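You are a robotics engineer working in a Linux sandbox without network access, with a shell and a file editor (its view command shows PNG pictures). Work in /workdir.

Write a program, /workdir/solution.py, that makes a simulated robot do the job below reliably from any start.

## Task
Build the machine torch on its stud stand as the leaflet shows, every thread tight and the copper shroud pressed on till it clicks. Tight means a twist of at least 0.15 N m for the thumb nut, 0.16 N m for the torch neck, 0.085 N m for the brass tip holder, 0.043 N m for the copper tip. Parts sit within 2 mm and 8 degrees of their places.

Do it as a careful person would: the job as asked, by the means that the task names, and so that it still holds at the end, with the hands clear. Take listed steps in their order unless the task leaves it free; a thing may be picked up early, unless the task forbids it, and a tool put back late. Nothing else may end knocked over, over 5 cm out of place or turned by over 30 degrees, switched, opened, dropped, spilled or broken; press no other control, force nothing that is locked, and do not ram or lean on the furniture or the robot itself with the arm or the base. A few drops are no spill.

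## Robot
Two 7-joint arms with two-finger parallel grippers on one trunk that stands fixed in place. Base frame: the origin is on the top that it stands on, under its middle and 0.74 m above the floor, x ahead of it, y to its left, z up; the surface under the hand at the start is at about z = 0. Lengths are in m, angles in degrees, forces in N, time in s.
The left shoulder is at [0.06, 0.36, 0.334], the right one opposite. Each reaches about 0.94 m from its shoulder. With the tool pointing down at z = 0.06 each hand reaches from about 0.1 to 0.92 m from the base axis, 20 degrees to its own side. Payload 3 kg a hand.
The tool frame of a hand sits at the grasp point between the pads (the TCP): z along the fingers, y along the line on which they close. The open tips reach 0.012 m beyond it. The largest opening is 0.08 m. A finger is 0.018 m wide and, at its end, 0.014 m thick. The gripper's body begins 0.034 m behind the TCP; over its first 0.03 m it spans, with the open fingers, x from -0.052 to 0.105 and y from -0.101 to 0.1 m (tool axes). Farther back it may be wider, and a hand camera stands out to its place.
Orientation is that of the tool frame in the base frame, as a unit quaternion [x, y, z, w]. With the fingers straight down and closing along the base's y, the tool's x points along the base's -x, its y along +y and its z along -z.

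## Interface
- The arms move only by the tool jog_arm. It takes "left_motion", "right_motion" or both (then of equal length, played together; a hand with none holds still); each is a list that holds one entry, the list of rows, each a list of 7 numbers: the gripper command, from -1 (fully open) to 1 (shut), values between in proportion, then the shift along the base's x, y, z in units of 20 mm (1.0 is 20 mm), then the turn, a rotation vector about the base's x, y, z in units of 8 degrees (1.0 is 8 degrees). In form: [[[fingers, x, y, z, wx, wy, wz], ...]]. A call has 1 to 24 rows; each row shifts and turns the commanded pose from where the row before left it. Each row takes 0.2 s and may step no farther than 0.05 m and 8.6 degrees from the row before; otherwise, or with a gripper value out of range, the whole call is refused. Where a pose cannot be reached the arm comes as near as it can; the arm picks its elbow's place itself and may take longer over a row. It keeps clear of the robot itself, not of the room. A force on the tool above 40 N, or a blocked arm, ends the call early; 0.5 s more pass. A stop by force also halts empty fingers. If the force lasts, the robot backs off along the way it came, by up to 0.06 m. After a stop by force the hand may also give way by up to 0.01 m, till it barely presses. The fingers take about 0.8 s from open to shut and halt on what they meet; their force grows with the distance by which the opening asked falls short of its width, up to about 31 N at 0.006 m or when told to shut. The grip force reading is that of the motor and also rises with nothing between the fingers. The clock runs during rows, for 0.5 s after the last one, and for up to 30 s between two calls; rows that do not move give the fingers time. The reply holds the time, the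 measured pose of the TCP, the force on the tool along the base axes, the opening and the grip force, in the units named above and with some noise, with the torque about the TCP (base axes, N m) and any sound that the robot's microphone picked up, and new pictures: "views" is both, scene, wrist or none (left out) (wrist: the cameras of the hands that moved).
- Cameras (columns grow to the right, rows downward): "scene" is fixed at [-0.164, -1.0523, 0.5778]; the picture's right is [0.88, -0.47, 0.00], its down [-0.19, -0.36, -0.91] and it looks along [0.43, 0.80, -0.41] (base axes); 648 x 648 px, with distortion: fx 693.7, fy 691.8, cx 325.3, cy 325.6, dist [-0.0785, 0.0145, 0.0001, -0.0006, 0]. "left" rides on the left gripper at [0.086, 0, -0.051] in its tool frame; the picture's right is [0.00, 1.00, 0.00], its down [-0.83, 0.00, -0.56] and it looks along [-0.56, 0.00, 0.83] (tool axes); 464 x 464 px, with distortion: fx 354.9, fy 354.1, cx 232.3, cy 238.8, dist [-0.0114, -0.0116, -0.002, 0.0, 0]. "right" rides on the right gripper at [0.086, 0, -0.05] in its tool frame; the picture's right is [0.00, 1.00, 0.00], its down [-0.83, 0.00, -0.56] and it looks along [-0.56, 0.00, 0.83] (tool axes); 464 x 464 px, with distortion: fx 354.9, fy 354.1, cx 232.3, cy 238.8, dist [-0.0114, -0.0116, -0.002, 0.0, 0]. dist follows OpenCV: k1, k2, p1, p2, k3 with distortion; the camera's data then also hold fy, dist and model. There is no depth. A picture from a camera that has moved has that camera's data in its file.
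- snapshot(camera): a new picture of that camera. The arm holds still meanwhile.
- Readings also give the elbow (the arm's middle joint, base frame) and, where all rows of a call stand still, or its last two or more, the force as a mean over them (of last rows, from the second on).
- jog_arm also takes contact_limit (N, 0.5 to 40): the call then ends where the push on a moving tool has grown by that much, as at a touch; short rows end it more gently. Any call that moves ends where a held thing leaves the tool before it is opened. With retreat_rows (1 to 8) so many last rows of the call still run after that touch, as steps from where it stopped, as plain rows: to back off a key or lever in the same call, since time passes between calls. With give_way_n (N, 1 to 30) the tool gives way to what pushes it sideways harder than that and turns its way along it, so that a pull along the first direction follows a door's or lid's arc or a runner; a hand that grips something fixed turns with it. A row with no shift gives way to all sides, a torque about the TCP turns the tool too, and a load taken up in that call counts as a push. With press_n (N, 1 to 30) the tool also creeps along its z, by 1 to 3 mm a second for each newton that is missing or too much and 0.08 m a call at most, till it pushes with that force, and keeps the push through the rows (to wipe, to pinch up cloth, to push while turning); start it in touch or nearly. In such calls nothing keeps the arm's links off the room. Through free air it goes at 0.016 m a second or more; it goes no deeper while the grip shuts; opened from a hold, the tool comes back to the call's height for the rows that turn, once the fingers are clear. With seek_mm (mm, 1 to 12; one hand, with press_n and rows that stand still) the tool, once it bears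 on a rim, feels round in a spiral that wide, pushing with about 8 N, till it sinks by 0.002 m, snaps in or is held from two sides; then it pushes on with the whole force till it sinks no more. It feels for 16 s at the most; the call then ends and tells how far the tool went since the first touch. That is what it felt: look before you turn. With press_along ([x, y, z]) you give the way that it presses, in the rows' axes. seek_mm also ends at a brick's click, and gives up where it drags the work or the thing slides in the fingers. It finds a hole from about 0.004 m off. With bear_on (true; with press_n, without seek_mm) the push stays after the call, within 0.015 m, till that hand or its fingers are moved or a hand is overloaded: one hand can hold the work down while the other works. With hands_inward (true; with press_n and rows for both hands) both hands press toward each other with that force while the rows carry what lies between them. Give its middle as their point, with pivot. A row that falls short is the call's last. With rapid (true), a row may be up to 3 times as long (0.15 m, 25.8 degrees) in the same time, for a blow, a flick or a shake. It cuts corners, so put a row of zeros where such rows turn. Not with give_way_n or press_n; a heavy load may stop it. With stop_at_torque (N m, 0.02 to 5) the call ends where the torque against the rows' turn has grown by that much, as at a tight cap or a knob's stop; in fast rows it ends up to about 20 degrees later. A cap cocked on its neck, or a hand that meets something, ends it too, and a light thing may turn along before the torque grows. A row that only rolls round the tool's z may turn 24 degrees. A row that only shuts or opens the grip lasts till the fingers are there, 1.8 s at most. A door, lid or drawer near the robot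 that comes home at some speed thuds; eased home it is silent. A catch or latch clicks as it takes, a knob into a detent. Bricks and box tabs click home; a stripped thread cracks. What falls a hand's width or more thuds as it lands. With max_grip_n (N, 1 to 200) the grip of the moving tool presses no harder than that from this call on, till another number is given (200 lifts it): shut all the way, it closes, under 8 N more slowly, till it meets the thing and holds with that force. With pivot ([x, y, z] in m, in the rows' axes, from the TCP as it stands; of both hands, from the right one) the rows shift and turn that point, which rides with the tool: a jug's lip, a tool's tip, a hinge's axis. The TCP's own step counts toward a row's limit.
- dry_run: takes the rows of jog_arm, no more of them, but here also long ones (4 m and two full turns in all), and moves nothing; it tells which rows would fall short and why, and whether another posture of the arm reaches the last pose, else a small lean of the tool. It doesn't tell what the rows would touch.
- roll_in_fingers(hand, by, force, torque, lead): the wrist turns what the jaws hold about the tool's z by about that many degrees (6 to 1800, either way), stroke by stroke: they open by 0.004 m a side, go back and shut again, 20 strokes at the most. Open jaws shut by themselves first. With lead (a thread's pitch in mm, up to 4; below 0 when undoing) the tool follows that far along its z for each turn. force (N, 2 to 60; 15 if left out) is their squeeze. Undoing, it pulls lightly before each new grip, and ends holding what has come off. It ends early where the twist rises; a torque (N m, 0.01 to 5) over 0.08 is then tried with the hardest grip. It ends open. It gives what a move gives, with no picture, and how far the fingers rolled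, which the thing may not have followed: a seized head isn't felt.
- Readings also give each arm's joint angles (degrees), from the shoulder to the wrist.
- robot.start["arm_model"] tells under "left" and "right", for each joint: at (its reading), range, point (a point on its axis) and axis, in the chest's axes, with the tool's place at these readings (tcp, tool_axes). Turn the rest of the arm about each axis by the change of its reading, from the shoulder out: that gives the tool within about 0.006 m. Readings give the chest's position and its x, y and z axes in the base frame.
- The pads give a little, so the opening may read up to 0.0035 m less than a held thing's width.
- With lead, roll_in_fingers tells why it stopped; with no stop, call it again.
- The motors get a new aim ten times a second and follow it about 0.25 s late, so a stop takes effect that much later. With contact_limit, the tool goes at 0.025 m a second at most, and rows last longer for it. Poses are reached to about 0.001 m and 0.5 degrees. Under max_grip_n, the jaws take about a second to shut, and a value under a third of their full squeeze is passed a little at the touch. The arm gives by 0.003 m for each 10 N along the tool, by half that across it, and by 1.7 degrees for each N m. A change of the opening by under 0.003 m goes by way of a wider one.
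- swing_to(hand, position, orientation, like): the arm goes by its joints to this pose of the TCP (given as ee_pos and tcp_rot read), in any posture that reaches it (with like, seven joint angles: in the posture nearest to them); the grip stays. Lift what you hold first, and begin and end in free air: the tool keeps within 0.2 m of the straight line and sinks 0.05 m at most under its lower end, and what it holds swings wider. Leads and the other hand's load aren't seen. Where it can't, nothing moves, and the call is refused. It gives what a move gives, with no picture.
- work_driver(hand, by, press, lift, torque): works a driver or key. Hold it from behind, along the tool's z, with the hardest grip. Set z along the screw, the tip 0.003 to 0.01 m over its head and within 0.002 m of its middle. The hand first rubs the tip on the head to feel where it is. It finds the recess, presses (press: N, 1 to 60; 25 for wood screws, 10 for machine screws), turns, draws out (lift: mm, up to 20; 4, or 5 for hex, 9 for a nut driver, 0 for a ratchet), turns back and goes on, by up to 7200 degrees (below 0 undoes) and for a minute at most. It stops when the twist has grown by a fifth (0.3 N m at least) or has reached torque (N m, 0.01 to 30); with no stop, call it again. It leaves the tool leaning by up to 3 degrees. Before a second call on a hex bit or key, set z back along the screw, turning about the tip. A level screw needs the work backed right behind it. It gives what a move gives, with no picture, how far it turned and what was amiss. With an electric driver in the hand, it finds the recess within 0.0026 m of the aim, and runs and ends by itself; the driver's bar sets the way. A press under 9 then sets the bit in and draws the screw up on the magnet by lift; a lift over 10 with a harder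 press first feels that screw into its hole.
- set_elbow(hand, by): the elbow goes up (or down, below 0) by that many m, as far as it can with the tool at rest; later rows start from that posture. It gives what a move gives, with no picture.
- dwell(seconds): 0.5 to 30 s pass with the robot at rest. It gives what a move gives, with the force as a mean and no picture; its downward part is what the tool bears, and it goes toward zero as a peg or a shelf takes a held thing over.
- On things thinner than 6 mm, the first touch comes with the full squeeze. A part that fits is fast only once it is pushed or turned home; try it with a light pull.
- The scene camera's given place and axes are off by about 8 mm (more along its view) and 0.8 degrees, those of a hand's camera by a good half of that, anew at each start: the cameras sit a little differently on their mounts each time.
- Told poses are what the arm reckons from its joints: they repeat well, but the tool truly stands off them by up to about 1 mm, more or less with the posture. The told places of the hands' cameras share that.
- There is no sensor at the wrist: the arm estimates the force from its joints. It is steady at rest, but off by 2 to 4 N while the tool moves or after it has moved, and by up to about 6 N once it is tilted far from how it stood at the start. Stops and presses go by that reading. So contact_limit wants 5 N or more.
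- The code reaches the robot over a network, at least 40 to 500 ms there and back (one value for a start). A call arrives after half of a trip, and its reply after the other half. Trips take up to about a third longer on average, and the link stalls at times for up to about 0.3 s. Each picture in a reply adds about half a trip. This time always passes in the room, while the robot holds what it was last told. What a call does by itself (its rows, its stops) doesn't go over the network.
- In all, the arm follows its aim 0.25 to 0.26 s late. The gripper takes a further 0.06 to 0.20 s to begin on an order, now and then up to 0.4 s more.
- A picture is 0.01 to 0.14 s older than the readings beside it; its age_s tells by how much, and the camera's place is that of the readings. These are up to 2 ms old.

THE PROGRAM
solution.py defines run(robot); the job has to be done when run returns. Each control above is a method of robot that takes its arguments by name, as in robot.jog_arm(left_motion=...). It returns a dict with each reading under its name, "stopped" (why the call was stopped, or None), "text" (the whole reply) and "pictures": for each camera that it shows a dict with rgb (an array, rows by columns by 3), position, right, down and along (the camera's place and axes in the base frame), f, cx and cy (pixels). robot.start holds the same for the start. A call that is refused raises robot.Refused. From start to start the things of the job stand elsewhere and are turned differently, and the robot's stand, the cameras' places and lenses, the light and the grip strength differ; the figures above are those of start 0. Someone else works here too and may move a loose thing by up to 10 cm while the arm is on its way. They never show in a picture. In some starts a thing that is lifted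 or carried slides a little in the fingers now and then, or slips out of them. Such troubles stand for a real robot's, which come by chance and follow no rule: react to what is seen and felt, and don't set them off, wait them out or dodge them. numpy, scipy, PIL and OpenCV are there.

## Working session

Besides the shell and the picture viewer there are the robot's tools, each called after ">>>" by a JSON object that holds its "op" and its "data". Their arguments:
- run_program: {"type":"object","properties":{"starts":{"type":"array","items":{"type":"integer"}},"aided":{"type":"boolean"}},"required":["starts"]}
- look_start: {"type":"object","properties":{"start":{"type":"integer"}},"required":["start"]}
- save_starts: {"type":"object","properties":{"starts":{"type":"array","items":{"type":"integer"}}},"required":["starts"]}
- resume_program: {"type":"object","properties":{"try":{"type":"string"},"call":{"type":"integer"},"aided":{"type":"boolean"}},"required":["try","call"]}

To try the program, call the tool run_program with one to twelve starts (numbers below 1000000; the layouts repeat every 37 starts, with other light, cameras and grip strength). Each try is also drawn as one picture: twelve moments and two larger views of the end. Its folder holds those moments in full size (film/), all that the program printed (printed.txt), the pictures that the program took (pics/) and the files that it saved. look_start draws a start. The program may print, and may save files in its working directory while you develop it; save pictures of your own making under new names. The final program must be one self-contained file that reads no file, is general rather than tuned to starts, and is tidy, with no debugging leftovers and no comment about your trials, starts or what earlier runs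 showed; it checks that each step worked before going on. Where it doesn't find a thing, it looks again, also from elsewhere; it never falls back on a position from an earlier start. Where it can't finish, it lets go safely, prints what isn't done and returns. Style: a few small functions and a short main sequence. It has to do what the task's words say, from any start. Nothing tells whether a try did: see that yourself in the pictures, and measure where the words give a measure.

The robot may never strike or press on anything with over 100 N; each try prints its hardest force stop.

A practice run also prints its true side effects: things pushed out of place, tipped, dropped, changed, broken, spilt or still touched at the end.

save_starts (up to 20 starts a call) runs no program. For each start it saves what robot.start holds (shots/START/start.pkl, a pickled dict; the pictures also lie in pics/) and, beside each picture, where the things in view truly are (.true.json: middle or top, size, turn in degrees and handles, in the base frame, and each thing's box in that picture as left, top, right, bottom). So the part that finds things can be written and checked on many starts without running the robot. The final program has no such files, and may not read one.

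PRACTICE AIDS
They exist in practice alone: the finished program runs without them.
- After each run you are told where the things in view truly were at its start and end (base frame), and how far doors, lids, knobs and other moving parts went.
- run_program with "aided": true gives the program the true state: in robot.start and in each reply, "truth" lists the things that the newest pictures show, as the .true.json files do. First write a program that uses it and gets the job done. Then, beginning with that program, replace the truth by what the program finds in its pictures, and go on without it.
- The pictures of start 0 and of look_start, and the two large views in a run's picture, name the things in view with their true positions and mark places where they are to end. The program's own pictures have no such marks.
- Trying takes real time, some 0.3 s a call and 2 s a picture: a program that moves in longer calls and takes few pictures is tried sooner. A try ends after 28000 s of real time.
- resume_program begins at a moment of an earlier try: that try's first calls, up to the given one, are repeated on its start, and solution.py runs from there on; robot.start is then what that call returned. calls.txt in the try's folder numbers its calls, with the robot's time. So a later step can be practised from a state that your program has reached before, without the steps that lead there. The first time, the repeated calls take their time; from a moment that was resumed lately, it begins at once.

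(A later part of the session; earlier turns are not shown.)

```bash
cd /workdir; cat src/b_shapes.py src/e_eyes.py
```

```text
# ------------------------------------------------------------------ shapes

COLOURS = {   # least and greatest hue (degrees), saturation and lightness, with the table top as white
    "blue": ((-135, 0.15, 0.4), (-105, 9, 9)), "red": ((10, 0.28, 0.4), (38, 9, 9)),
    "copper": ((36, 0.12, 0.4), (60, 0.6, 9)), "brass": ((62, 0.1, 0.4), (92, 0.48, 9)),
    "yellow": ((62, 0.3, 0.4), (88, 9, 9)), "steel": ((-140, 0.017, 0.62), (-80, 0.2, 9)),
    "white": ((-180, 0, 0.72), (180, 0.12, 9)), "black": ((-180, 0, 0), (180, 0.13, 0.68))}
BIT = {colour: 1 << i for i, colour in enumerate(COLOURS)}
GREYS = BIT["steel"] | BIT["white"] | BIT["black"]
KIN = {"blue": BIT["blue"], "red": BIT["red"] | BIT["copper"] | GREYS, "copper": BIT["copper"] | BIT["red"] | GREYS,
       "brass": BIT["brass"] | BIT["yellow"] | GREYS, "yellow": BIT["brass"] | BIT["yellow"] | GREYS}
OUTLOOKS = np.array([[math.cos(2.39996 * i) * math.sqrt(1 - z * z), math.sin(2.39996 * i) * math.sqrt(1 - z * z), z]
                     for i, z in enumerate(np.linspace(-1, 1, 150))])   # directions spread over the sphere


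@dataclass(frozen=True)
class Solid:
    """A prism or cone along z. Its outline is a rounded rectangle (a circle where a = b = 0) or a hexagon."""
    colour: str
    z0: float
    z1: float
    r0: float
    r1: float
    a: float = 0.0
    b: float = 0.0
    x: float = 0.0
    y: float = 0.0
    hexagon: bool = False

    def distance(self, P):
        u, v = np.abs(P[..., 0] - self.x), np.abs(P[..., 1] - self.y)
        if self.hexagon:
            across = np.maximum(v, 0.5 * v + 0.866 * u)
        else:
            across = np.hypot(np.maximum(u - self.a, 0), np.maximum(v - self.b, 0))
        t = np.clip((P[..., 2] - self.z0) / (self.z1 - self.z0), 0, 1)
        side = across - self.r0 - t * (self.r1 - self.r0)
        end = np.maximum(self.z0 - P[..., 2], P[..., 2] - self.z1)
        return np.hypot(np.maximum(side, 0), np.maximum(end, 0)) + np.minimum(np.maximum(side, end), 0)

    def outermost(self, normals, z):
        """The points of the side, at heights z, that lie farthest along the level normals."""
        r = self.r0 + (z - self.z0) / (self.z1 - self.z0) * (self.r1 - self.r0)
        if self.hexagon:
            corner = np.round(np.arctan2(normals[:, 1], normals[:, 0]) / (np.pi / 3)) * np.pi / 3
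            normals = np.column_stack([np.cos(corner), np.sin(corner)]) / 0.866
        xy = normals * np.reshape(r, (-1, 1)) + np.sign(normals) * [self.a, self.b] + [self.x, self.y]
        return np.column_stack([xy, np.broadcast_to(z, len(xy))])

    def outline(self, z, step):
        """Evenly spaced points round the side at height z, and the tangents there."""
        turns = (np.arange(181) + 0.5) * np.pi / 90
        corners = self.outermost(np.column_stack([np.cos(turns), np.sin(turns)]), z)
        along = np.r_[0, np.cumsum(np.linalg.norm(np.diff(corners, axis=0), axis=1) + 1e-12)]
        count = max(10, round(along[-1] / step))
        s = (np.arange(count) + 0.5) / count * along[-1]
        here, ahead = (np.column_stack([np.interp(s + d, along, c) for c in corners.T]) for d in (0, 1e-5))
        return here, unit(ahead - here)

    @cached_property
    def corners(self):
        return np.vstack([self.outline(z, (self.a + self.b + self.r0) / 5)[0] for z in (self.z0, self.z1)])

    def flanks(self, eye, step):
        """Points and tangents of the two lines along which the side turns away from the eye."""
        z = self.z0 + (self.z1 - self.z0) * np.linspace(0, 1, 2 * max(1, round((self.z1 - self.z0) / step)) + 1)[1::2]
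        turns = (np.arange(180) + 0.5) * np.pi / 90
        normals = np.column_stack([np.cos(turns), np.sin(turns)])
        slope = (self.r0 - self.r1) / (self.z1 - self.z0)
        to_eye = eye - self.outermost(normals, self.z0)
        facing = (to_eye[:, :2] * normals).sum(1) + slope * to_eye[:, 2] > 0
        rims = normals[facing != np.roll(facing, 1)]
        ends = [self.outermost(rims, height) for height in (self.z0, self.z1)]
        return self.outermost(np.repeat(rims, len(z), 0), np.tile(z, len(rims))), np.repeat(unit(ends[1] - ends[0]), len(z), 0)


def rod(colour, z0, z1, d0, d1=None, x=0, y=0, hexagon=False):
    return Solid(colour, *(v * MM for v in (z0, z1, d0 / 2, (d1 or d0) / 2, 0, 0, x, y)), hexagon)


def slab(colour, z0, z1, length, width, r, x=0, y=0):
    return Solid(colour, *(v * MM for v in (z0, z1, r, r, length / 2 - r, width / 2 - r, x, y)))


def hole(z, d, x=0, y=0):
    """The mouth of a hole in a level face."""
    return rod("black", z, z + 1, d, x=x, y=y)


class Shape:
    """Solids and hole mouths, with sample points on their edges and faces."""

    def __init__(self, solids, holes=()):
        self.solids, self.holes = solids, holes
        self.height = max(s.z1 for s in solids) + min(s.z0 for s in solids)
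        self.radius = max(math.hypot(abs(s.x) + s.a, abs(s.y) + s.b) + max(s.r0, s.r1) for s in solids)
        self.width = 2 * max(min(s.a, s.b) + s.r0 for s in solids)
        self.round = all(s.a == s.x == s.y == 0 and not s.hexagon for s in solids)
        self.middle, self.size = self.height / 2 * UP, math.hypot(self.radius, self.height / 2)
        self.corners = np.vstack([s.corners for s in solids])
        self.step = max(2 * MM, self.radius / 20, self.height / 28)
        levels = [(s, z, r) for s in solids for z, r in ((s.z0, s.r0), (s.z1, s.r1))]
        keys = [(s.x, s.y, s.a, s.colour, z, r) for s, z, r in levels]
        lines = [s.outline(z, self.step) for (s, z, _), key in zip(levels, keys) if keys.count(key) == 1]
        lines += [h.outline(h.z0, min(self.step, 1.6 * MM)) for h in holes]
        self.edges, self.tangents = (np.vstack(part) for part in zip(*lines))
        faces = [(self.face_points(s), s.colour) for s in solids]
        self.skin = np.vstack([points for points, _ in faces])
        self.colours = np.array([BIT[colour] for points, colour in faces for _ in points], np.uint8)
        self.normals = unit(np.column_stack([self.distance(self.skin + e) - self.distance(self.skin - e) for e in 1e-4 * np.eye(3)]))
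        self.hues = int(np.bitwise_or.reduce(self.colours)) & ~GREYS

    def face_points(self, s):
        step = 1.6 * self.step
        heights = np.linspace(s.z0, s.z1, 2 * max(1, round((s.z1 - s.z0) / step)) + 1)[1::2]
        points = [s.outline(z, step)[0] for z in heights]
        for z, r in ((s.z0, s.r0), (s.z1, s.r1)):
            for inset in np.arange(1.3 * MM, min(r + s.b, r + s.a), step):
                inner = max(r - inset, 0.5 * MM)
                less = inset - (r - inner)
                points.append(replace(s, r0=inner, r1=inner, a=max(s.a - less, 0), b=max(s.b - less, 0)).outline(z, step)[0])
        points = np.vstack(points)
        covers = [other for other in self.solids if other is not s] + [replace(h, z0=h.z0 - MM) for h in self.holes]
        return points[np.all([c.distance(points) > 0.5 * MM for c in covers] + [np.ones(len(points))], axis=0)]

    def distance(self, P):
        return np.min([s.distance(P) for s in self.solids], axis=0)

    def hides(self, points, eye):
        """Which of its own points the shape hides from the eye."""
        depths = np.array([0.8, 2, 4, 6.5, 10, 14, 19, 25, 32, 40, 52])[:, None, None] * MM
        return (self.distance(points + depths * unit(eye - points)) < -0.12 * MM).any(0)

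    def seen_from(self, eye):
        """The edge points with their tangents, and the face points with their colours, that the eye sees."""
        lines = [(self.edges, self.tangents)] + [s.flanks(eye, self.step) for s in self.solids]
        edges, tangents = (np.vstack(part) for part in zip(*lines))
        facing = np.flatnonzero((unit(eye - self.skin) * self.normals).sum(1) > 0.45)
        shown = ~self.hides(np.vstack([edges, self.skin[facing]]), eye)
        a, b = shown[:len(edges)], facing[shown[len(edges):]]
        return edges[a], tangents[a], self.skin[b], self.colours[b]

    def halo(self, eye):
        """Points just outside the outline that the eye sees."""
        outward = turn(eye - self.middle, np.arange(16) * 22.5) @ unit(np.cross(eye - self.middle, [0.3, 0.5, 0.8]))
        return self.edges[(outward @ self.edges.T).argmax(1)] + 3 * MM * outward

    @lru_cache(maxsize=None)
    def outlook(self, index):
        """A few points seen from that direction, about the middle (edges, their ends, faces, halo), and colours."""
        eye = self.middle + 0.4 * OUTLOOKS[index]
        edges, tangents, skin, colours = self.seen_from(eye)
        a, b = (np.linspace(0, len(points) - 1, count).astype(int) for points, count in ((edges, 48), (skin, 32)))
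        points = np.vstack([edges[a], edges[a] + MM * tangents[a], skin[b], self.halo(eye)]) - self.middle
        return points.astype(np.float32), colours[b]


@dataclass(eq=False)
class Thing:
    kind: str
    T: np.ndarray
    score: float = 0.0

    @property
    def shape(self):
        return SHAPES[self.kind]

    @property
    def axis(self):
        return self.T[:3, 2]

    @property
    def middle(self):
        return self.at(self.shape.height / 2)

    def at(self, z, x=0.0, y=0.0):
        return apply(self.T, [x, y, z])

    @property
    def box(self):
        """Its least and greatest x, y and z."""
        corners = apply(self.T, self.shape.corners)
        return corners.min(0), corners.max(0)

    def distance(self, P, within=0.05):
        """How far the points are from it, up to the given bound."""
        result, (low, high) = np.full(P.shape[:-1], within), self.box
        near = np.all([np.abs(P[..., i] - (low[i] + high[i]) / 2) < (high[i] - low[i]) / 2 + within for i in range(3)], axis=0)
        if near.any():
            result[near] = np.minimum(within, self.shape.distance(apply(inv(self.T), P[near])))
        return result


STUDS = (-48.15, 48.15)
POCKETS = [(x, y) for x in (-19, 19) for y in (-11.55, 11.55)]


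def plate(colour, z0, z1):
    return slab(colour, z0, z1, 121.7, 50.1, 20.4)


def stud_holes(z):
    return [hole(z, 6.4, x) for x in STUDS]


def tube(colour, height, outside, bore):
    return Shape([rod(colour, 0, height, outside)], [hole(0, bore), hole(height, bore)])


def board(length, width, pegs, ribs=()):
    return Shape([slab("blue", 0, 11.8, length, width, 7)] + [rod("white", 11.8, 22, d, x=x, y=y) for x, y, d in pegs]
                 + [slab("white", 11.8, top, 8, 41, 0.5, x, y) for x, y, top in ribs])


SHAPES = {   # lengths in mm
    "plate board": board(261, 234, [(x, y, 6) for x in (-100.7, -50.7) for y in (-42.9, 27)],
                         [(x, y, top) for x in (24, 84) for y, top in ((77.5, 25), (-2.7, 19), (-82.8, 19))]),
    "neck board": board(201, 219, [(-69, 74.5, 14), (-9, 74.5, 17), (61, 44.7, 20.5), (-69, -0.5, 7), (-9, -0.5, 7),
                                   (-69, -75.5, 5), (-9, -75.5, 5.5), (61, -55.2, 11.5)]),
    "stand": Shape([slab("blue", 0, 8, 169.2, 79.2, 9), plate("steel", 8, 21.7)]
                   + [rod("steel", 21.7, 84.7, 5.9, x=x) for x in STUDS]
                   + [rod("steel", 8, 11, 11, x=x, y=y) for x in (-74.3, 74.3) for y in (-29.2, 29.2)]),
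    "insulating plate": Shape([plate("copper", 0, 7.8)], stud_holes(0) + stud_holes(7.8)),
    "neck plate": Shape([plate("black", 12, 21.6), rod("black", 21.6, 25.5, 25), rod("brass", 25.5, 37.5, 11.6)]
                        + [rod("black", 0, 12, 14, x=x) for x in STUDS], stud_holes(0) + stud_holes(21.6)),
    "spring housing": Shape([plate("steel", 0, 16)],
                            stud_holes(0) + stud_holes(16) + [hole(16, 12.6, x, y) for x, y in POCKETS]),
    "copper shroud": Shape([rod("copper", 0, 37.9, 27.1), rod("copper", 37.9, 58.1, 27.1, 19.7)],
                           [hole(0, 23), hole(58.1, 14.9)]),
    "torch neck": Shape([rod("brass", 0, 16.5, 28.6), rod("black", 16.5, 61.4, 17.4), rod("steel", 61.4, 67.6, 27.1),
                         rod("brass", 67.6, 83.9, 7.7)], [hole(0, 12.5)]),
    "insulator ring": tube("red", 8.1, 19.7, 8.4),
    "die spring": Shape([rod("yellow", 1.5, 22.5, 11)]),   # only the wire's two ends stand out beyond this
    "copper tip": Shape([rod("copper", 0, 6.7, 5.6), rod("copper", 6.7, 22.1, 9.9), rod("copper", 22.1, 28.9, 9.9, 5.6)]),
    "brass tip holder": Shape([rod("brass", 0, 24, 12.9, hexagon=True)], [hole(0, 8.2), hole(24, 6)]),
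    "thumb nut": Shape([rod("white", 0, 4.8, 13.7), rod("white", 4.8, 14.1, 21.9)], [hole(0, 6.3), hole(14.1, 6.3)]),
    "gas diffuser": tube("white", 19.5, 20.7, 15.2),
    "robot's foot": Shape([slab("white", 0, 22, 196, 196, 8, x=-56), rod("white", 0, 100, 140)]),
    "leaflet": Shape([slab("white", 0, 150, 300, 540, 2)]),
    "clutter": Shape([slab("white", 0, 110, 700, 1600, 2)]),
    "leaflet's strip": Shape([slab("white", 0, 290, 300, 1200, 2)]),
}
FIXTURES = ("stand", "neck board", "plate board")
PLATES = ("insulating plate", "neck plate", "spring housing")
LONG_PARTS = ("copper shroud", "torch neck")
SMALL_PARTS = ("insulator ring", "die spring", "copper tip", "brass tip holder", "thumb nut", "gas diffuser")
PARTS = PLATES + LONG_PARTS + SMALL_PARTS
TWO_ENDED = ("insulator ring", "die spring", "gas diffuser")   # these go in either way up
COUNTS = {"die spring": 4, "thumb nut": 2}

# ------------------------------------------------------------------ looking

CAMERA = frame([0.0861, 0, -0.0501], [-0.5626, 0, 0.8267], [0, 1, 0])   # in the tool frame


def sight(bearing, dip):
    return heading(bearing) * math.cos(math.radians(dip)) - UP * math.sin(math.radians(dip))


def viewpoint(target, bearing, dip, distance, roll=0):
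    """The tool pose whose camera looks at the target along that bearing and dip."""
    along = sight(bearing, dip)
    return frame(target - distance * along, along, turn(along, roll) @ heading(bearing + 90)) @ inv(CAMERA)


def look(arm):
    """A picture of the arm's camera, with the robot's own parts masked."""
    view = View(arm.cell.call("snapshot", camera=arm.side)["pictures"][arm.side], arm)
    bodies = [each.body(each.q, each.gap, each.T) for each in arm.cell.arms]
    P = np.vstack([middles[0] for middles, _ in bodies] + [POST_BALLS[:, :3]])
    radii = np.concatenate([radii for _, radii in bodies] + [POST_BALLS[:, 3]])
    local = apply(inv(view.T), P)
    for i in np.argsort(-local[:, 2]):
        (x, y, depth), radius = local[i], radii[i]
        if depth > 1.3 * radius and max(abs(x), abs(y)) < 0.7 * depth + radius:
            centre = view.project(P[i]).round().astype(int).tolist()
            cv2.circle(view.robot, centre, round((radius + MM) * view.focal[0] / depth), round(depth / MM), -1)
    return view


def marks(view):
    """Rays (camera frame) and descriptors of the marks of print in the view."""
    green = cv2.GaussianBlur(view.rgb[..., 1].astype(np.float32), (0, 0), 0.7)
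    grey = np.clip(green * 150 / np.percentile(green, 90), 0, 255).astype(np.uint8)
    points, descriptors = cv2.SIFT_create(contrastThreshold=0.02, enable_precise_upscale=True).detectAndCompute(
        grey, (view.robot == 9999).astype(np.uint8))
    if len(points) < 2:
        return np.zeros((0, 3)), np.zeros((0, 128), np.float32)
    return view.rays([p.pt for p in points]), descriptors


def shared_marks(a, b):
    """Rays of the marks on one plane that both views show."""
    pairs = [(m[0].queryIdx, m[0].trainIdx) for m in cv2.BFMatcher().knnMatch(a[1], b[1], k=2)
             if len(m) == 2 and m[0].distance < 0.75 * m[1].distance]
    if len(pairs) < 20:
        return np.zeros((2, 0, 3))
    rays = np.array([a[0][[i for i, _ in pairs]], b[0][[j for _, j in pairs]]])
    good = cv2.findHomography(rays[0, :, :2].copy(), rays[1, :, :2].copy(), cv2.RANSAC, 1 / 355)[1][:, 0] > 0
    return rays[:, good & (good.sum() >= 18)]


def solve_print(views, matches, arms):
    """Corrects the cameras' mounts so that the print lies on one plane in all views. Gives its points and normal."""
    def on_plane(x):
        mounts = {arm: nudged(np.eye(4), x[6 * k:6 * k + 6]) for k, arm in enumerate(arms)}
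        cameras = [view.told @ mounts[view.arm] for view in views]
        points, errors = [], [x[:12] / np.tile(np.repeat([0.01, 0.02], 3), 2)]
        for i, j, (a, b) in matches:
            rays, eye = a @ cameras[i][:3, :3].T, cameras[i][:3, 3]
            points.append(eye + rays * ((1 - eye @ x[12:]) / (rays @ x[12:]))[:, None])
            seen = apply(inv(cameras[j]), points[-1])
            errors.append(355 * (seen[:, :2] / seen[:, 2:] - b[:, :2]).ravel() * min(1, 6 / math.sqrt(len(a))))
        return np.concatenate(errors), np.vstack(points), mounts

    x = least_squares(lambda x: on_plane(x)[0], np.r_[np.zeros(12), 1.9, 0, -1], loss="soft_l1", x_scale="jac").x
    _, points, mounts = on_plane(x)
    for arm in arms:
        arm.mount = mounts[arm]
    for view in views:
        view.T = view.told @ view.arm.mount
    return points, unit(x[12:])


def read_leaflet(cell):
    """Both cameras look at the leaflet from all round: that tells how they sit on the hands, and where it stands."""
    views, found, matches = [], [], []
    target = np.array([0.58, 0.0, 0.12])
    for arm in cell.arms:
        arm.other.make_room(target)
        outward = np.sign(arm.foot[1])
        for bearing, dip, distance, roll, aside in ((0, 40, 0.42, 0, 0), (-25, 40, 0.40, 70, 0), (10, 45, 0.27, 0, 0.08),
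                                                    (-35, 45, 0.30, -70, -0.08), (0, 50, 0.26, 90, -0.08),
                                                    (20, 40, 0.38, -90, 0.05), (-10, 62, 0.3, 180, 0)):
            goals = [viewpoint(target + [0, aside * outward, 0], bearing * outward, dip + more, distance + back, roll * outward)
                     for more in (0, 10, 20) for back in (0, 0.05, 0.1)]
            if arm.go_to_any(goals, np.arange(9) / 2) is None:
                continue
            views.append(look(arm))
            found.append(marks(views[-1]))
            matches += [(len(found) - 1, j, shared_marks(found[-1], found[j])) for j in range(len(found) - 1)]
            matches = [match for match in matches if match[2].size]
            if len(views) <= 3 and matches:
                rays = matches[-1][2][0] @ views[matches[-1][0]].T[:3, :3].T
                eye = views[matches[-1][0]].eye
                target[1] = np.median(eye[1] + rays[:, 1] * (target[0] - eye[0]) / rays[:, 0])
    if any(sum(views[i].arm is arm for i, _, _ in matches) < 4 for arm in cell.arms):
        raise Failed("the leaflet is not in sight")
    points, normal = solve_print(views, matches, cell.arms)
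    across = unit(np.cross(UP, normal))
    middle = np.median(points, axis=0)
    middle += across * (np.percentile(points @ across, [0.5, 99.5]).mean() - middle @ across)
    slope = np.cross(normal, across)
    return Thing("leaflet", frame(middle + slope * (0.13 - middle[2]) / slope[2], normal, slope))


def table_colour(views):
    """The commonest colour in the views."""
    rgb = np.concatenate([view.rgb[:340:4, ::4].reshape(-1, 3) for view in views]) + 1.0
    colour = np.median(rgb, axis=0)
    for tolerance in (0.3, 0.15, 0.1, 0.07):
        off = np.log(rgb / colour)
        colour = np.median(rgb[(np.ptp(off, axis=1) < tolerance) & (np.abs(off[:, 1]) < 0.4)], axis=0)
    return colour


def look_at(arm, target, bearing, dip, distance):
    """A view of the target from about that side, as a list; empty if the arm finds no place for it."""
    options = grid(np.array([0, -25, 25]), np.array([0, -12, 12]), np.array([0, 0.04]), np.arange(0, 360, 45))
    goals = [viewpoint(target, bearing + b, dip + d, distance + back, roll) for b, d, back, roll in options]
    return [] if arm.go_to_any(goals, np.abs(options) @ [0.04, 0.08, 20, 0]) is None else [look(arm)]


def survey(cell, offset=0.0):
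    """Pictures of the whole table top, in two rows."""
    stops = [(0.39, y, 0) for y in (0.08, 0.24, 0.4, 0.56)] + [(0.22, y, 180) for y in (0.64, 0.48, 0.32, 0.16, 0)]
    views = []
    for arm in sorted(cell.arms, key=lambda arm: -arm.q[0]):
        arm.other.make_room(arm.foot * 0.2 + 0.3 * X)
        own = [view for x, y, bearing in stops
               for view in look_at(arm, np.array([x, y * np.sign(arm.foot[1]) + offset, 0.01]), bearing, 66, 0.29)]
        arm.white = table_colour(own) if arm.white is None else arm.white
        views += own
    return views


def look_across(arm):
    """A view with the hand rolled to one side, as a list; empty if there is no room for that."""
    q, aim = arm.q, arm.aim
    for degrees in (80, -80, 45, -45):
        aside = q + degrees * np.eye(7)[6]
        if arm.chain.slack(aside) > 4 and arm.margin(aside)[0] > -0.014 and arm.leg_is_clear(q, aside) and arm.travel(aside):
            view = look(arm)
            arm.travel(q)
            arm.slide(aim)
            return [view]
    return []


def views_round(cell, point, distance, count=2, others=()):
    """Pictures of the point from different sides, taken by the arm that is best placed for it."""
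    options = grid(np.arange(0, 360, 30), np.array([54, 66, 78]), np.array([0, 0.04, 0.12]), np.array([0, 180]))
    goals = np.array([viewpoint(point, bearing, dip, distance + back, roll) for bearing, dip, back, roll in options])
    probes = point + 0.01 * np.vstack([np.eye(3), -np.eye(3)[:2]])
    costs = options @ [0, 0.04, 25, 0.005] + [6 * hidden(probes, (goal @ CAMERA)[:3, 3], others).mean() for goal in goals]
    views, free = [], np.ones(len(options), bool)
    for arm in sorted(cell.arms, key=lambda arm: arm.unease(point)):
        arm.other.make_room(point)
        while len(views) < count and (k := arm.go_to_any(goals[free], costs[free])) is not None:
            views.append(look(arm))
            free &= np.abs((options[:, 0] - options[free][k, 0] + 180) % 360 - 180) > 75
        if len(views) == count:
            break
    return views


def refresh(cell, views, target=None):
    """Brings what is known of the loose parts up to date with the views."""
    for thing in sorted(cell.loose, key=lambda thing: thing is not target):
        others = cell.around(thing)
        middles = [thing.T @ pose(thing.shape.middle)]
        if thing is target:
            middles += list(climb(thing.kind, thing.middle, [(view, view.unexplained(others)) for view in views], others))
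        elif sum(view.outline(thing, others)[-1] > 0.6 for view in views) < 2:
            continue
        seen = settle_on(thing.kind, middles, views, others)
        if thing is target and seen.score < 0.45:
            rivals = candidates(thing.kind, views, [other for other in cell.things if other is not thing], 3)
            rivals = [rival for rival in rivals if np.linalg.norm(rival.middle - thing.middle) < 0.04 + thing.shape.size]
            seen = max([seen] + rivals, key=lambda option: option.score)
        note('   refresh', thing.kind, thing is target, round(seen.score, 2), (seen.middle * 1000).round(1), ((seen.middle - thing.middle) * 1000).round(1), round(angle(seen.axis, UP)), off_truth(cell, seen))
        if seen.score > (LIKELY if thing is target else FAINT):
            thing.T, thing.score = seen.T, seen.score
        else:
            cell.things.remove(thing)
            cell.mistaken.append(thing)
            cell.last_seen = thing.middle * [1, 1, 0]
    take_stock(views, cell.things, cell.mistaken)


def inspect(cell, thing):
    """Measures a loose part from close by."""
    views = views_round(cell, thing.middle, 0.145 + thing.shape.size, 2, cell.around(thing))
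    if len(views) < 2:
        raise Mishap(f"no hand gets a view of the {thing.kind}")
    refresh(cell, views, thing)
    if thing not in cell.things:
        raise Mishap(f"the {thing.kind} is not where it was")


def find(cell, kind):
    """A loose part of that kind. If none is known, it is looked for: where one went missing, then everywhere."""
    for offset in (None, 0.08, -0.04, 0.0):
        if any(thing.kind == kind for thing in cell.loose):
            break
        if offset is not None:
            refresh(cell, survey(cell, offset))
        elif cell.last_seen is not None:
            refresh(cell, views_round(cell, cell.last_seen, 0.3, 3))
    found = [thing for thing in cell.loose if thing.kind == kind]
    if not found:
        raise Failed(f"no {kind} is in sight")
    return max(found, key=lambda thing: thing.score)
```

```bash
cd /workdir; cat src/f_plan.py
```

```text
# ------------------------------------------------------------------ planning

DOWN = np.diag([-1.0, 1, -1])   # the axes of a tool that points down
STANDOFF = 0.075                # from here a hand goes straight to a part
RAKE, RAKE_GAP = "torch neck", 0.005   # the part that draws others out of corners, and how far behind them it begins
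HOLD = np.dtype([("T", float, (4, 4)), ("width", float), ("pitch", float), ("cost", float)])   # T: the tool in the part's frame


def opening_for(kind):
    return SHAPES[kind].width + 9 * MM


def backed(tools, by):
    return tools @ pose([0, 0, -by])


def tilt_of(tools):
    return np.degrees(np.arccos(np.clip(-tools[..., 2, 2], -1, 1)))


def band_holds(shape, band, scant):
    """The ways to hold a part by one of its solids; if scant, also those by the very tips of the fingers."""
    step = MM * (1 if scant else max(1, round((band.z1 - band.z0) / MM / 8)))
    asides = [0, -14, 14, -30, 30] if band.a else range(-8, 9, 2) if scant else [0, -5, 5] if band.r0 < 6 * MM else [0, -4, 4]
    heights = np.arange(band.z0 - (3 + 4 * scant) * MM, band.z1 + (4 + 4 * scant) * MM, step)
    pitch, x, z = grid(np.arange(-170, 181, 10), np.array(asides) * MM, heights).T
    T = backed(pose(np.column_stack([x, 0 * x, z]), turn(Y, pitch) @ DOWN), 4 * MM)
    line = np.arange(band.z0 + 0.25 * MM, band.z1, 0.5 * MM)
    on_pad = (line[:, None] * UP + (np.clip(x, -band.a, band.a)[:, None] * X - T[:, :3, 3])[:, None]) @ T[:, :3, :3]
    inside = np.minimum(9 * MM - np.abs(on_pad[..., 0]), 10 * MM - np.abs(on_pad[..., 2] - 2 * MM))
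    touch = np.clip(inside / (3 * MM), 0, 1)
    length = touch.sum(1) / 2   # mm of the band that lie well on the pads
    lever = np.hypot(touch @ line / np.maximum(touch.sum(1), 1) - shape.height / 2, x * (band.a > 0))
    width = 2 * (band.b + band.r0)
    cost = np.maximum(0, 12 - length) / 6 + lever / 0.04 + 2 * (1 - width / shape.width) + np.abs(x) * 100 * (band.a == 0)
    hand = gripper_balls(width)
    T = pose(R=turn(UP, 90 * (band.a < shape.solids[0].a))) @ T   # a spigot on a plate is taken lengthwise
    P = apply(T, hand[:, :3])
    margins = np.where(hand[:, 3] > 0.01, 4 * MM, -0.5 * MM)
    clear = (shape.distance(P) - hand[:, 3] > margins).all(1) & (length > (1 if scant else 3.5))
    for wider in (solid for solid in shape.solids if solid.b + solid.r0 > band.b + band.r0 + MM):
        clear &= (wider.distance(P) - hand[:, 3]).min(1) > 1.5 * MM
    return np.array(list(zip(T, [width] * len(T), pitch, cost)), HOLD)[clear]


@lru_cache(maxsize=None)
def holds(kind, scant=False):
    shape = SHAPES[kind]
    bands = [s for s in shape.solids if s.r0 == s.r1 > 4 * MM and s.x == 0 and (scant or s.a == shape.solids[0].a)]
    return np.sort(np.concatenate([band_holds(shape, band, scant) for band in bands]), order="cost")


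def symmetries(kind):
    """The turns about its middle that leave a part as it is."""
    shape = SHAPES[kind]
    yaws = turn(UP, np.arange(0, 360, 180 if kind in PLATES else 15 if shape.round else 60))
    R = np.concatenate([yaws, yaws @ turn(X, 180)]) if kind in TWO_ENDED else yaws
    return pose(shape.middle, R) @ pose(-shape.middle)


def hand_room(cell, tools, opening, skip):
    """What speaks against the open hand going to each of the tool poses; infinite where it has no room."""
    cost = np.zeros(len(tools))
    for back, least, weight in ((0, 0.4, 0.1), (7, 1, 0.25), (18, 1.5, 0.1), (35, 2, 0.05), (55, 2, 0.05)):
        left = np.flatnonzero(np.isfinite(cost))
        if len(left):
            gap = cell.hand_gap(backed(tools[left], back * MM), opening, skip, 6 * MM) / MM
            cost[left] += np.where(gap < least, np.inf, weight * (6 - gap))
    return cost


def reachable(cell, arms, tools, starts, costs, opening, skip, most=4000):
    """Those tool poses that have room and are in reach, the best first: (cost, index, arm, posture at its start)."""
    order = np.argsort(costs)[:min(np.isfinite(costs).sum(), most)]
    pool = []
    for some in np.split(order, [n for n in (100, 300, 700, *range(1500, most, 1250)) if n < len(order)]):
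        room = hand_room(cell, tools[some], opening, skip)
        ceiling = costs[some].max(initial=0) + 3
        some, room = some[np.isfinite(room)], room[np.isfinite(room)]
        for arm in arms if len(some) else ():
            index, Q, effort = arm.ways_in(tools[some], starts[some], opening)
            effort = effort + 2 * cell.whim(2)[cell.arms.index(arm)]
            pool += zip(costs[some[index]] + room[index] + effort, some[index], [arm] * len(Q), Q)
        pool.sort(key=lambda way: way[0])
        while pool and pool[0][0] < ceiling:
            yield pool.pop(0)
    yield from pool


def awkwardness(tools):
    """What speaks against setting a part down with the tool at these slants."""
    tilt = tilt_of(tools)
    return np.where(tilt > 100, np.inf, np.minimum(tilt / 12, 2 + tilt / 90))


def placing_holds(cell, kind, options, seats, skip):
    """Those holds by which the part can be set down on one of the seats, with that in their cost."""
    tools = (seats[::1 + len(seats) // 13, None] @ options["T"]).reshape(-1, 4, 4)
    cost = awkwardness(tools)
    cost[cost < np.inf] += hand_room(cell, tools[cost < np.inf], opening_for(kind), skip)
    options = options.copy()
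    options["cost"] += cost.reshape(-1, max(len(options), 1)).min(0, initial=np.inf)
    return np.sort(options[np.isfinite(options["cost"])], order="cost")


def taking_holds(cell, kind, seats, skip=()):
    """The best few holds of each pitch for a hand that takes the part over to set it on one of the seats."""
    options = placing_holds(cell, kind, holds(kind)[tilt_of(seats[0] @ holds(kind)["T"]) < 35], seats, skip)
    rank = np.array([(options["pitch"][:i] == pitch).sum() for i, pitch in enumerate(options["pitch"])])
    return options[np.argsort(rank + 0.1 * options["cost"])[:40]]


def clear_height(cell, seat, kind):
    """How far above the seat a part is clear of the things round it."""
    near = [thing for thing in cell.things if thing.distance(seat[None, :3, 3], 0.2)[0] < SHAPES[kind].radius + 0.05]
    bottom = Thing(kind, seat).box[0][2]
    return max([0] + [thing.box[1][2] - bottom for thing in near if thing.kind in PARTS + FIXTURES]) + 0.022


def lookout(tools, height):
    """Where a tool waits, over its place, so that its camera sees the place."""
    return shifted(tools, height * UP - 0.05 * np.sin(np.radians(tilt_of(tools)))[..., None] ** 2 * tools[..., :3, 2])


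def ways_to_put(arm, load, seats, skip=(), count=5, short=0.0):
    """Ways to bring a part that is held like the load to the seats, or that much short of them: (first posture, seat)."""
    tools = shifted(seats @ inv(load.T), short * UP)
    starts = lookout(tools, clear_height(arm.cell, seats[0], load.kind) - 5 * short)
    ways = reachable(arm.cell, [arm], tools, starts, awkwardness(tools) + arm.cell.whim(len(tools)), opening_for(load.kind), skip)
    return [(posture, seats[k]) for _, k, _, posture in islice(ways, count)]


def hands_gap(giver, giver_opening, takers, taker_opening):
    """The gap between one hand and another, for each pose of the other."""
    a, b = (gripper_balls(opening).astype(np.float32) for opening in (giver_opening, taker_opening))
    return ball_gap(apply((inv(giver) @ takers).astype(np.float32), b[:, :3]), b[:, 3], a[:, :3], a[:, 3])


def partners(kind, giver, options):
    """Those holds (with T in the part's frame) by which one hand can take the part from another, and their turns."""
    opening, S = opening_for(kind), symmetries(kind)
    turns, index = np.repeat(S, len(options), 0), np.tile(np.arange(len(options)), len(S))
    takers = options[index]
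    for giver_back, taker_back in ((0, 0), (0, 10), (10, 0), (0, 25), (25, 0), (0, 50)):
        gap = hands_gap(backed(giver, giver_back * MM), opening, backed(turns @ takers["T"], taker_back * MM), opening)
        takers["cost"] += np.maximum(0, 6 * MM - gap) * 100
        takers, turns = takers[gap > 1.5 * MM], turns[gap > 1.5 * MM]
        if not len(takers):
            break
    order = np.argsort(takers["cost"])
    return takers[order], turns[order]


def plan_pick(cell, thing, seats, skip, scant=False):
    """The best way to take up the part, for the seats if any: (cost, arm, posture, the part's pose turned to suit, hold)."""
    kind, poses = thing.kind, thing.T @ symmetries(thing.kind)
    options = holds(kind, scant)
    options = options[(tilt_of(poses[:, None] @ options["T"]) < 50).any(0)]
    direct, takers = options, options[:0]
    if seats is not None:
        direct, takers = placing_holds(cell, kind, options, seats, skip), taking_holds(cell, kind, seats, skip)
        options["cost"] += takers["cost"].min(initial=np.inf) + 6
        options = np.concatenate([direct, options])

    @lru_cache(maxsize=None)
    def leads_on(arm, h):
        if h >= len(direct):
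            return len(partners(kind, options["T"][h], takers)[0])
        return seats is None or ways_to_put(arm, Thing(kind, inv(options["T"][h])), seats, skip, 1)

    tools = (poses[:, None] @ options["T"]).reshape(-1, 4, 4)
    costs = np.tile(options["cost"], len(poses)) + (tilt_of(tools) / 30) ** 2 + cell.whim(len(tools))
    costs[(tilt_of(tools) > 50) | (apply(tools, [[-0.009, 0, 0.012], [0.009, 0, 0.012]])[..., 2].min(1) < 0)] = np.inf
    starts, most = backed(tools, STANDOFF), 80000 if scant else 4000
    for cost, k, arm, posture in reachable(cell, cell.arms, tools, starts, costs, opening_for(kind), skip, most):
        s, h = divmod(k, len(options))
        if leads_on(arm, h):
            return cost, arm, posture, poses[s], options[h]
        if leads_on.cache_info().currsize > 100:
            break
    return None


def meetings(giver, between, count=150):
    """Poses of the giving tool, all over the space between the arms, with the taking tool at between from it."""
    rng, toward = np.random.default_rng(0), unit(giver.other.foot - giver.foot)
    spread = angle(UP, between[:3, 2])
    points = rng.uniform([0.24, -0.14, 0.16], [0.42, 0.14, 0.34], (count, 3))
    normal = unit(np.cross(UP, between[:3, 2]) + 1e-6 * X)
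    own = np.column_stack([np.cross(normal, UP), normal, UP])
    R = (turn(UP, rng.uniform(-50, 50, count)) @ turn(toward, rng.uniform(-25, 25, count))
         @ turn(np.cross(toward, UP), spread * rng.uniform(0.4, 0.9, count)) @ frame(0 * UP, -UP, -toward)[:3, :3] @ own.T)
    return pose(points, R)


def plan_handover(giver, seats):
    """Ways for the other hand to take the load, the best first: (postures of giver and taker, the load turned, hold)."""
    cell, taker, kind = giver.cell, giver.other, giver.load.kind
    options, turns = partners(kind, inv(giver.load.T), taking_holds(cell, kind, seats))
    ways = []
    for hold, load in list(zip(options, giver.load.T @ turns))[:12]:
        between = load @ hold["T"]
        tools = meetings(giver, between, 60)
        index, QA = giver.chain.postures(tools)
        if not len(QA):
            continue
        (away, keep), resting = giver.follow(QA, backed(tools[index], 0.06), 2), taker.rest(tools[0, :3, 3])
        keep &= (giver.margin(QA, resting) > 0) & (giver.margin(away[:, -1], resting) > -0.005)
        index, QA = index[keep], QA[keep]
        for i, QB, effort in zip(*taker.ways_in(tools @ between, backed(tools @ between, STANDOFF), opening_for(kind))):
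            for qa in QA[index == i]:
                cost = hold["cost"] + effort + giver.effort(qa[None])[0] + tools[i, 2, 3] * 6 + tilt_of(tools[i] @ between) / 40
                ways.append((cost, qa, QB, load, hold))
        if len(ways) > 100:
            break
    for _, qa, qb, load, hold in sorted(ways, key=lambda way: way[0])[:60]:
        if taker.margin(qb, qa)[0] > 0:
            yield qa, qb, load, hold


def in_the_way(cell, thing, margin):
    """The loose parts that come nearer than the margin to the thing on its way up."""
    P = apply(thing.T, thing.shape.skin) + np.array([3, 7, 13, 22, 35])[:, None, None] * MM * UP
    return [other for other in cell.loose if other is not thing and other.distance(P).min() < margin]


def plan_rakes(cell, thing):
    """Strokes by which the torch neck draws the part away from the robot, the best first: (the neck's seats, shift)."""
    spot, corners = thing.middle * [1, 1, 0], apply(thing.T, thing.shape.corners)
    top, others, plans = corners[:, 2].max(), [other for other in cell.things if other is not thing], []
    outward = max(range(0, 360, 5), key=lambda bearing: cell.elbow_room(spot + 0.02 * heading(bearing)))
    for aside, length, lean, toward in grid(np.arange(-75, 76, 15), [0.02, 0.03, 0.045, 0.06], [25, 35], [-35, 0, 35]):
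        way, R = heading(outward + aside), turn(heading(outward + toward + 90), lean)
        body = np.vstack([SHAPES[RAKE].corners, SHAPES[RAKE].skin[::3]]) @ R.T
        start = spot - 8 * MM * R[:, 2] * [1, 1, 0] + (3 * MM - body[:, 2].min()) * UP
        front = ((start + body)[start[2] + body[:, 2] < top + 2 * MM] @ way).max()
        start, shift = start + ((corners @ way).min() - RAKE_GAP - front) * way, (length + RAKE_GAP) * way
        swept = start + body + np.array([0.03 * UP, 0 * UP, shift / 2, shift])[:, None]
        path = spot + 8 * MM * UP + np.linspace(0, length + max(0, top - thing.shape.width), 5)[:, None] * way   # it may fall over
        room = min(other.distance(path).min() for other in others) - thing.shape.width / 2
        gain = min(cell.elbow_room(spot + length * way), 0.155) - cell.elbow_room(spot)
        if gain > 0.008 and room > 0.002 and cell.distance(swept, [thing]).min() > 2.5 * MM:
            cost = length * 25 - gain * 100 + max(0, 0.025 - room) * 150 + abs(toward) / 100
            plans.append((cost, pose(start, R) @ symmetries(RAKE), shift))
    return [plans[k][1:] for k in np.argsort([plan[0] for plan in plans] + cell.whim(len(plans)) / 2)[:40]]


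def can_stroke(arm, posture, tool, shift):
    """Whether the arm gets from the posture straight to the tool pose and on by the shift."""
    down, reached = arm.follow(posture, tool[None])
    along, drawn = arm.follow(down[:, -1], shifted(tool, shift)[None])
    trail = np.vstack([down[0], along[0]])
    return reached[0] and drawn[0] and arm.robot_gap(trail, 0.03, arm.other.rest(tool[:3, 3])).min() > GUARD + 5 * MM


def way_to_rake(arm, load, rakes):
    """The first of the strokes that the arm can make with such a load: (first posture, seat, shift), or None."""
    return next(((posture, seat, shift) for seats, shift in rakes for posture, seat in ways_to_put(arm, load, seats, count=3)
                 if can_stroke(arm, posture, seat @ inv(load.T), shift)), None)


def plan_shove(cell, thing):
    """A stroke by which shut fingers push the part out of a nook: (arm, first posture, tool pose, shift), or None."""
    corners, others = apply(thing.T, thing.shape.corners), [other for other in cell.things if other is not thing]
    tips, strokes = gripper_balls(0)[gripper_balls(0)[:, 2] > 0], []
    for bearing, length in grid(np.arange(0, 360, 5), [0.03, 0.055, 0.08]):
        way = heading(bearing)
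        path = corners + np.linspace(0, length, 9)[:, None, None] * way + 3 * MM * UP
        gaps = np.min([other.distance(path, 0.03).min(1) for other in others], axis=0)
        if gaps.min() > min(gaps[0], 0) - MM and gaps[-1] > gaps[0] + 6 * MM and cell.elbow_room(thing.middle + length * way) > 0.15:
            for yaw, lean, aside in grid([0, 90, 180, 270], [-25, -12, 0, 12, 25], np.array([-4, 0, 4]) * MM):
                R = turn(way, lean) @ turn(UP, bearing + yaw) @ DOWN
                front, low = ((tips[:, :3] @ (along @ R) + tips[:, 3]).max() for along in (way, -UP))
                spot = thing.middle + aside * heading(bearing + 90) - way * (((thing.middle - corners) @ way).max() + front + RAKE_GAP)
                cost = length * 25 - gaps[-1] * 200 + front * 200 + abs(lean) / 25 + abs(aside) * 200
                strokes.append((cost, pose([*spot[:2], corners[:, 2].min() + low + 2.5 * MM], R), (length + RAKE_GAP) * way))
    if not strokes:
        return None
    costs, tools, shifts = map(np.array, zip(*strokes))
    for share in (0.5, 0.25, 0.75, 1):
        left = np.flatnonzero(np.isfinite(costs))
        for some in np.split(left, range(500, len(left), 500)) if len(left) else ():
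            costs[some[cell.hand_gap(shifted(tools[some], share * shifts[some]), 0, [thing], 2 * MM) < MM]] = np.inf
    for _, k, arm, posture in reachable(cell, cell.arms, tools, backed(tools, STANDOFF), costs + cell.whim(len(costs)), 0, ()):
        if can_stroke(arm, posture, tools[k], shifts[k]):
            return arm, posture, tools[k], shifts[k]
    return None


def free_seats(cell, thing, bottom):
    """For a few spots on the table or a board, well clear of everything, the poses of the part with its bottom there."""
    radius = np.linalg.norm((apply(thing.T, thing.shape.corners) - thing.middle)[:, :2], axis=1).max()
    ys = [other.T[1, 3] for other in cell.things]
    xs, ys = np.arange(0.08, 0.58, 0.004), np.arange(min(ys + [-0.44]), max(ys + [0.44]), 0.004)
    points = grid(xs, ys, np.array([6, 16, 24, 36, 50]) * MM).reshape(len(xs), len(ys), 5, 3)
    filled = cell.distance(points, [thing], 0.004) < 0.002
    on_board = filled[..., 0] & (cell.distance(points[..., 0, :], [t for t in cell.things if "board" not in t.kind]) < -0.002)
    room = np.array([cv2.distanceTransform(np.pad(mask & ~filled[..., 1:].any(-1), 1).astype(np.uint8), cv2.DIST_L2, 5)[1:-1, 1:-1]
                     for mask in (~filled[..., 0], on_board)]) * 0.004 - radius
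    level = points[..., 0, :] * [1, 1, 0]
    cost = np.linalg.norm(level - thing.middle, axis=-1) * 3 + np.maximum(0, 0.035 - room) * 150
    for point, reach, weight in [(cell.built[0].T[:3, 3], 0.14 + radius, 100)] + [(arm.foot, 0.3, 30) for arm in cell.arms]:
        cost += np.maximum(0, reach - np.linalg.norm(level - point, axis=-1)) * weight
    cost += np.maximum(0, level[..., 0] - 0.44) * 50 + np.maximum(0, 0.25 - level[..., 0]) * 15
    cost += np.where(room < 4 * MM, np.inf, 0) + cell.whim(cost.size).reshape(cost.shape)
    for _ in range(6):
        floor, i, j = np.unravel_index(cost.argmin(), cost.shape)
        if np.isfinite(cost[floor, i, j]):
            spot = level[i, j] + (floor * 12 * MM - bottom) * UP
            yield pose(spot, turn(UP, np.arange(0, 360, 30))) @ shifted(thing.T, -thing.middle * [1, 1, 0])
        cost[:, np.linalg.norm(level - level[i, j], axis=-1) < 0.06] = np.inf
```

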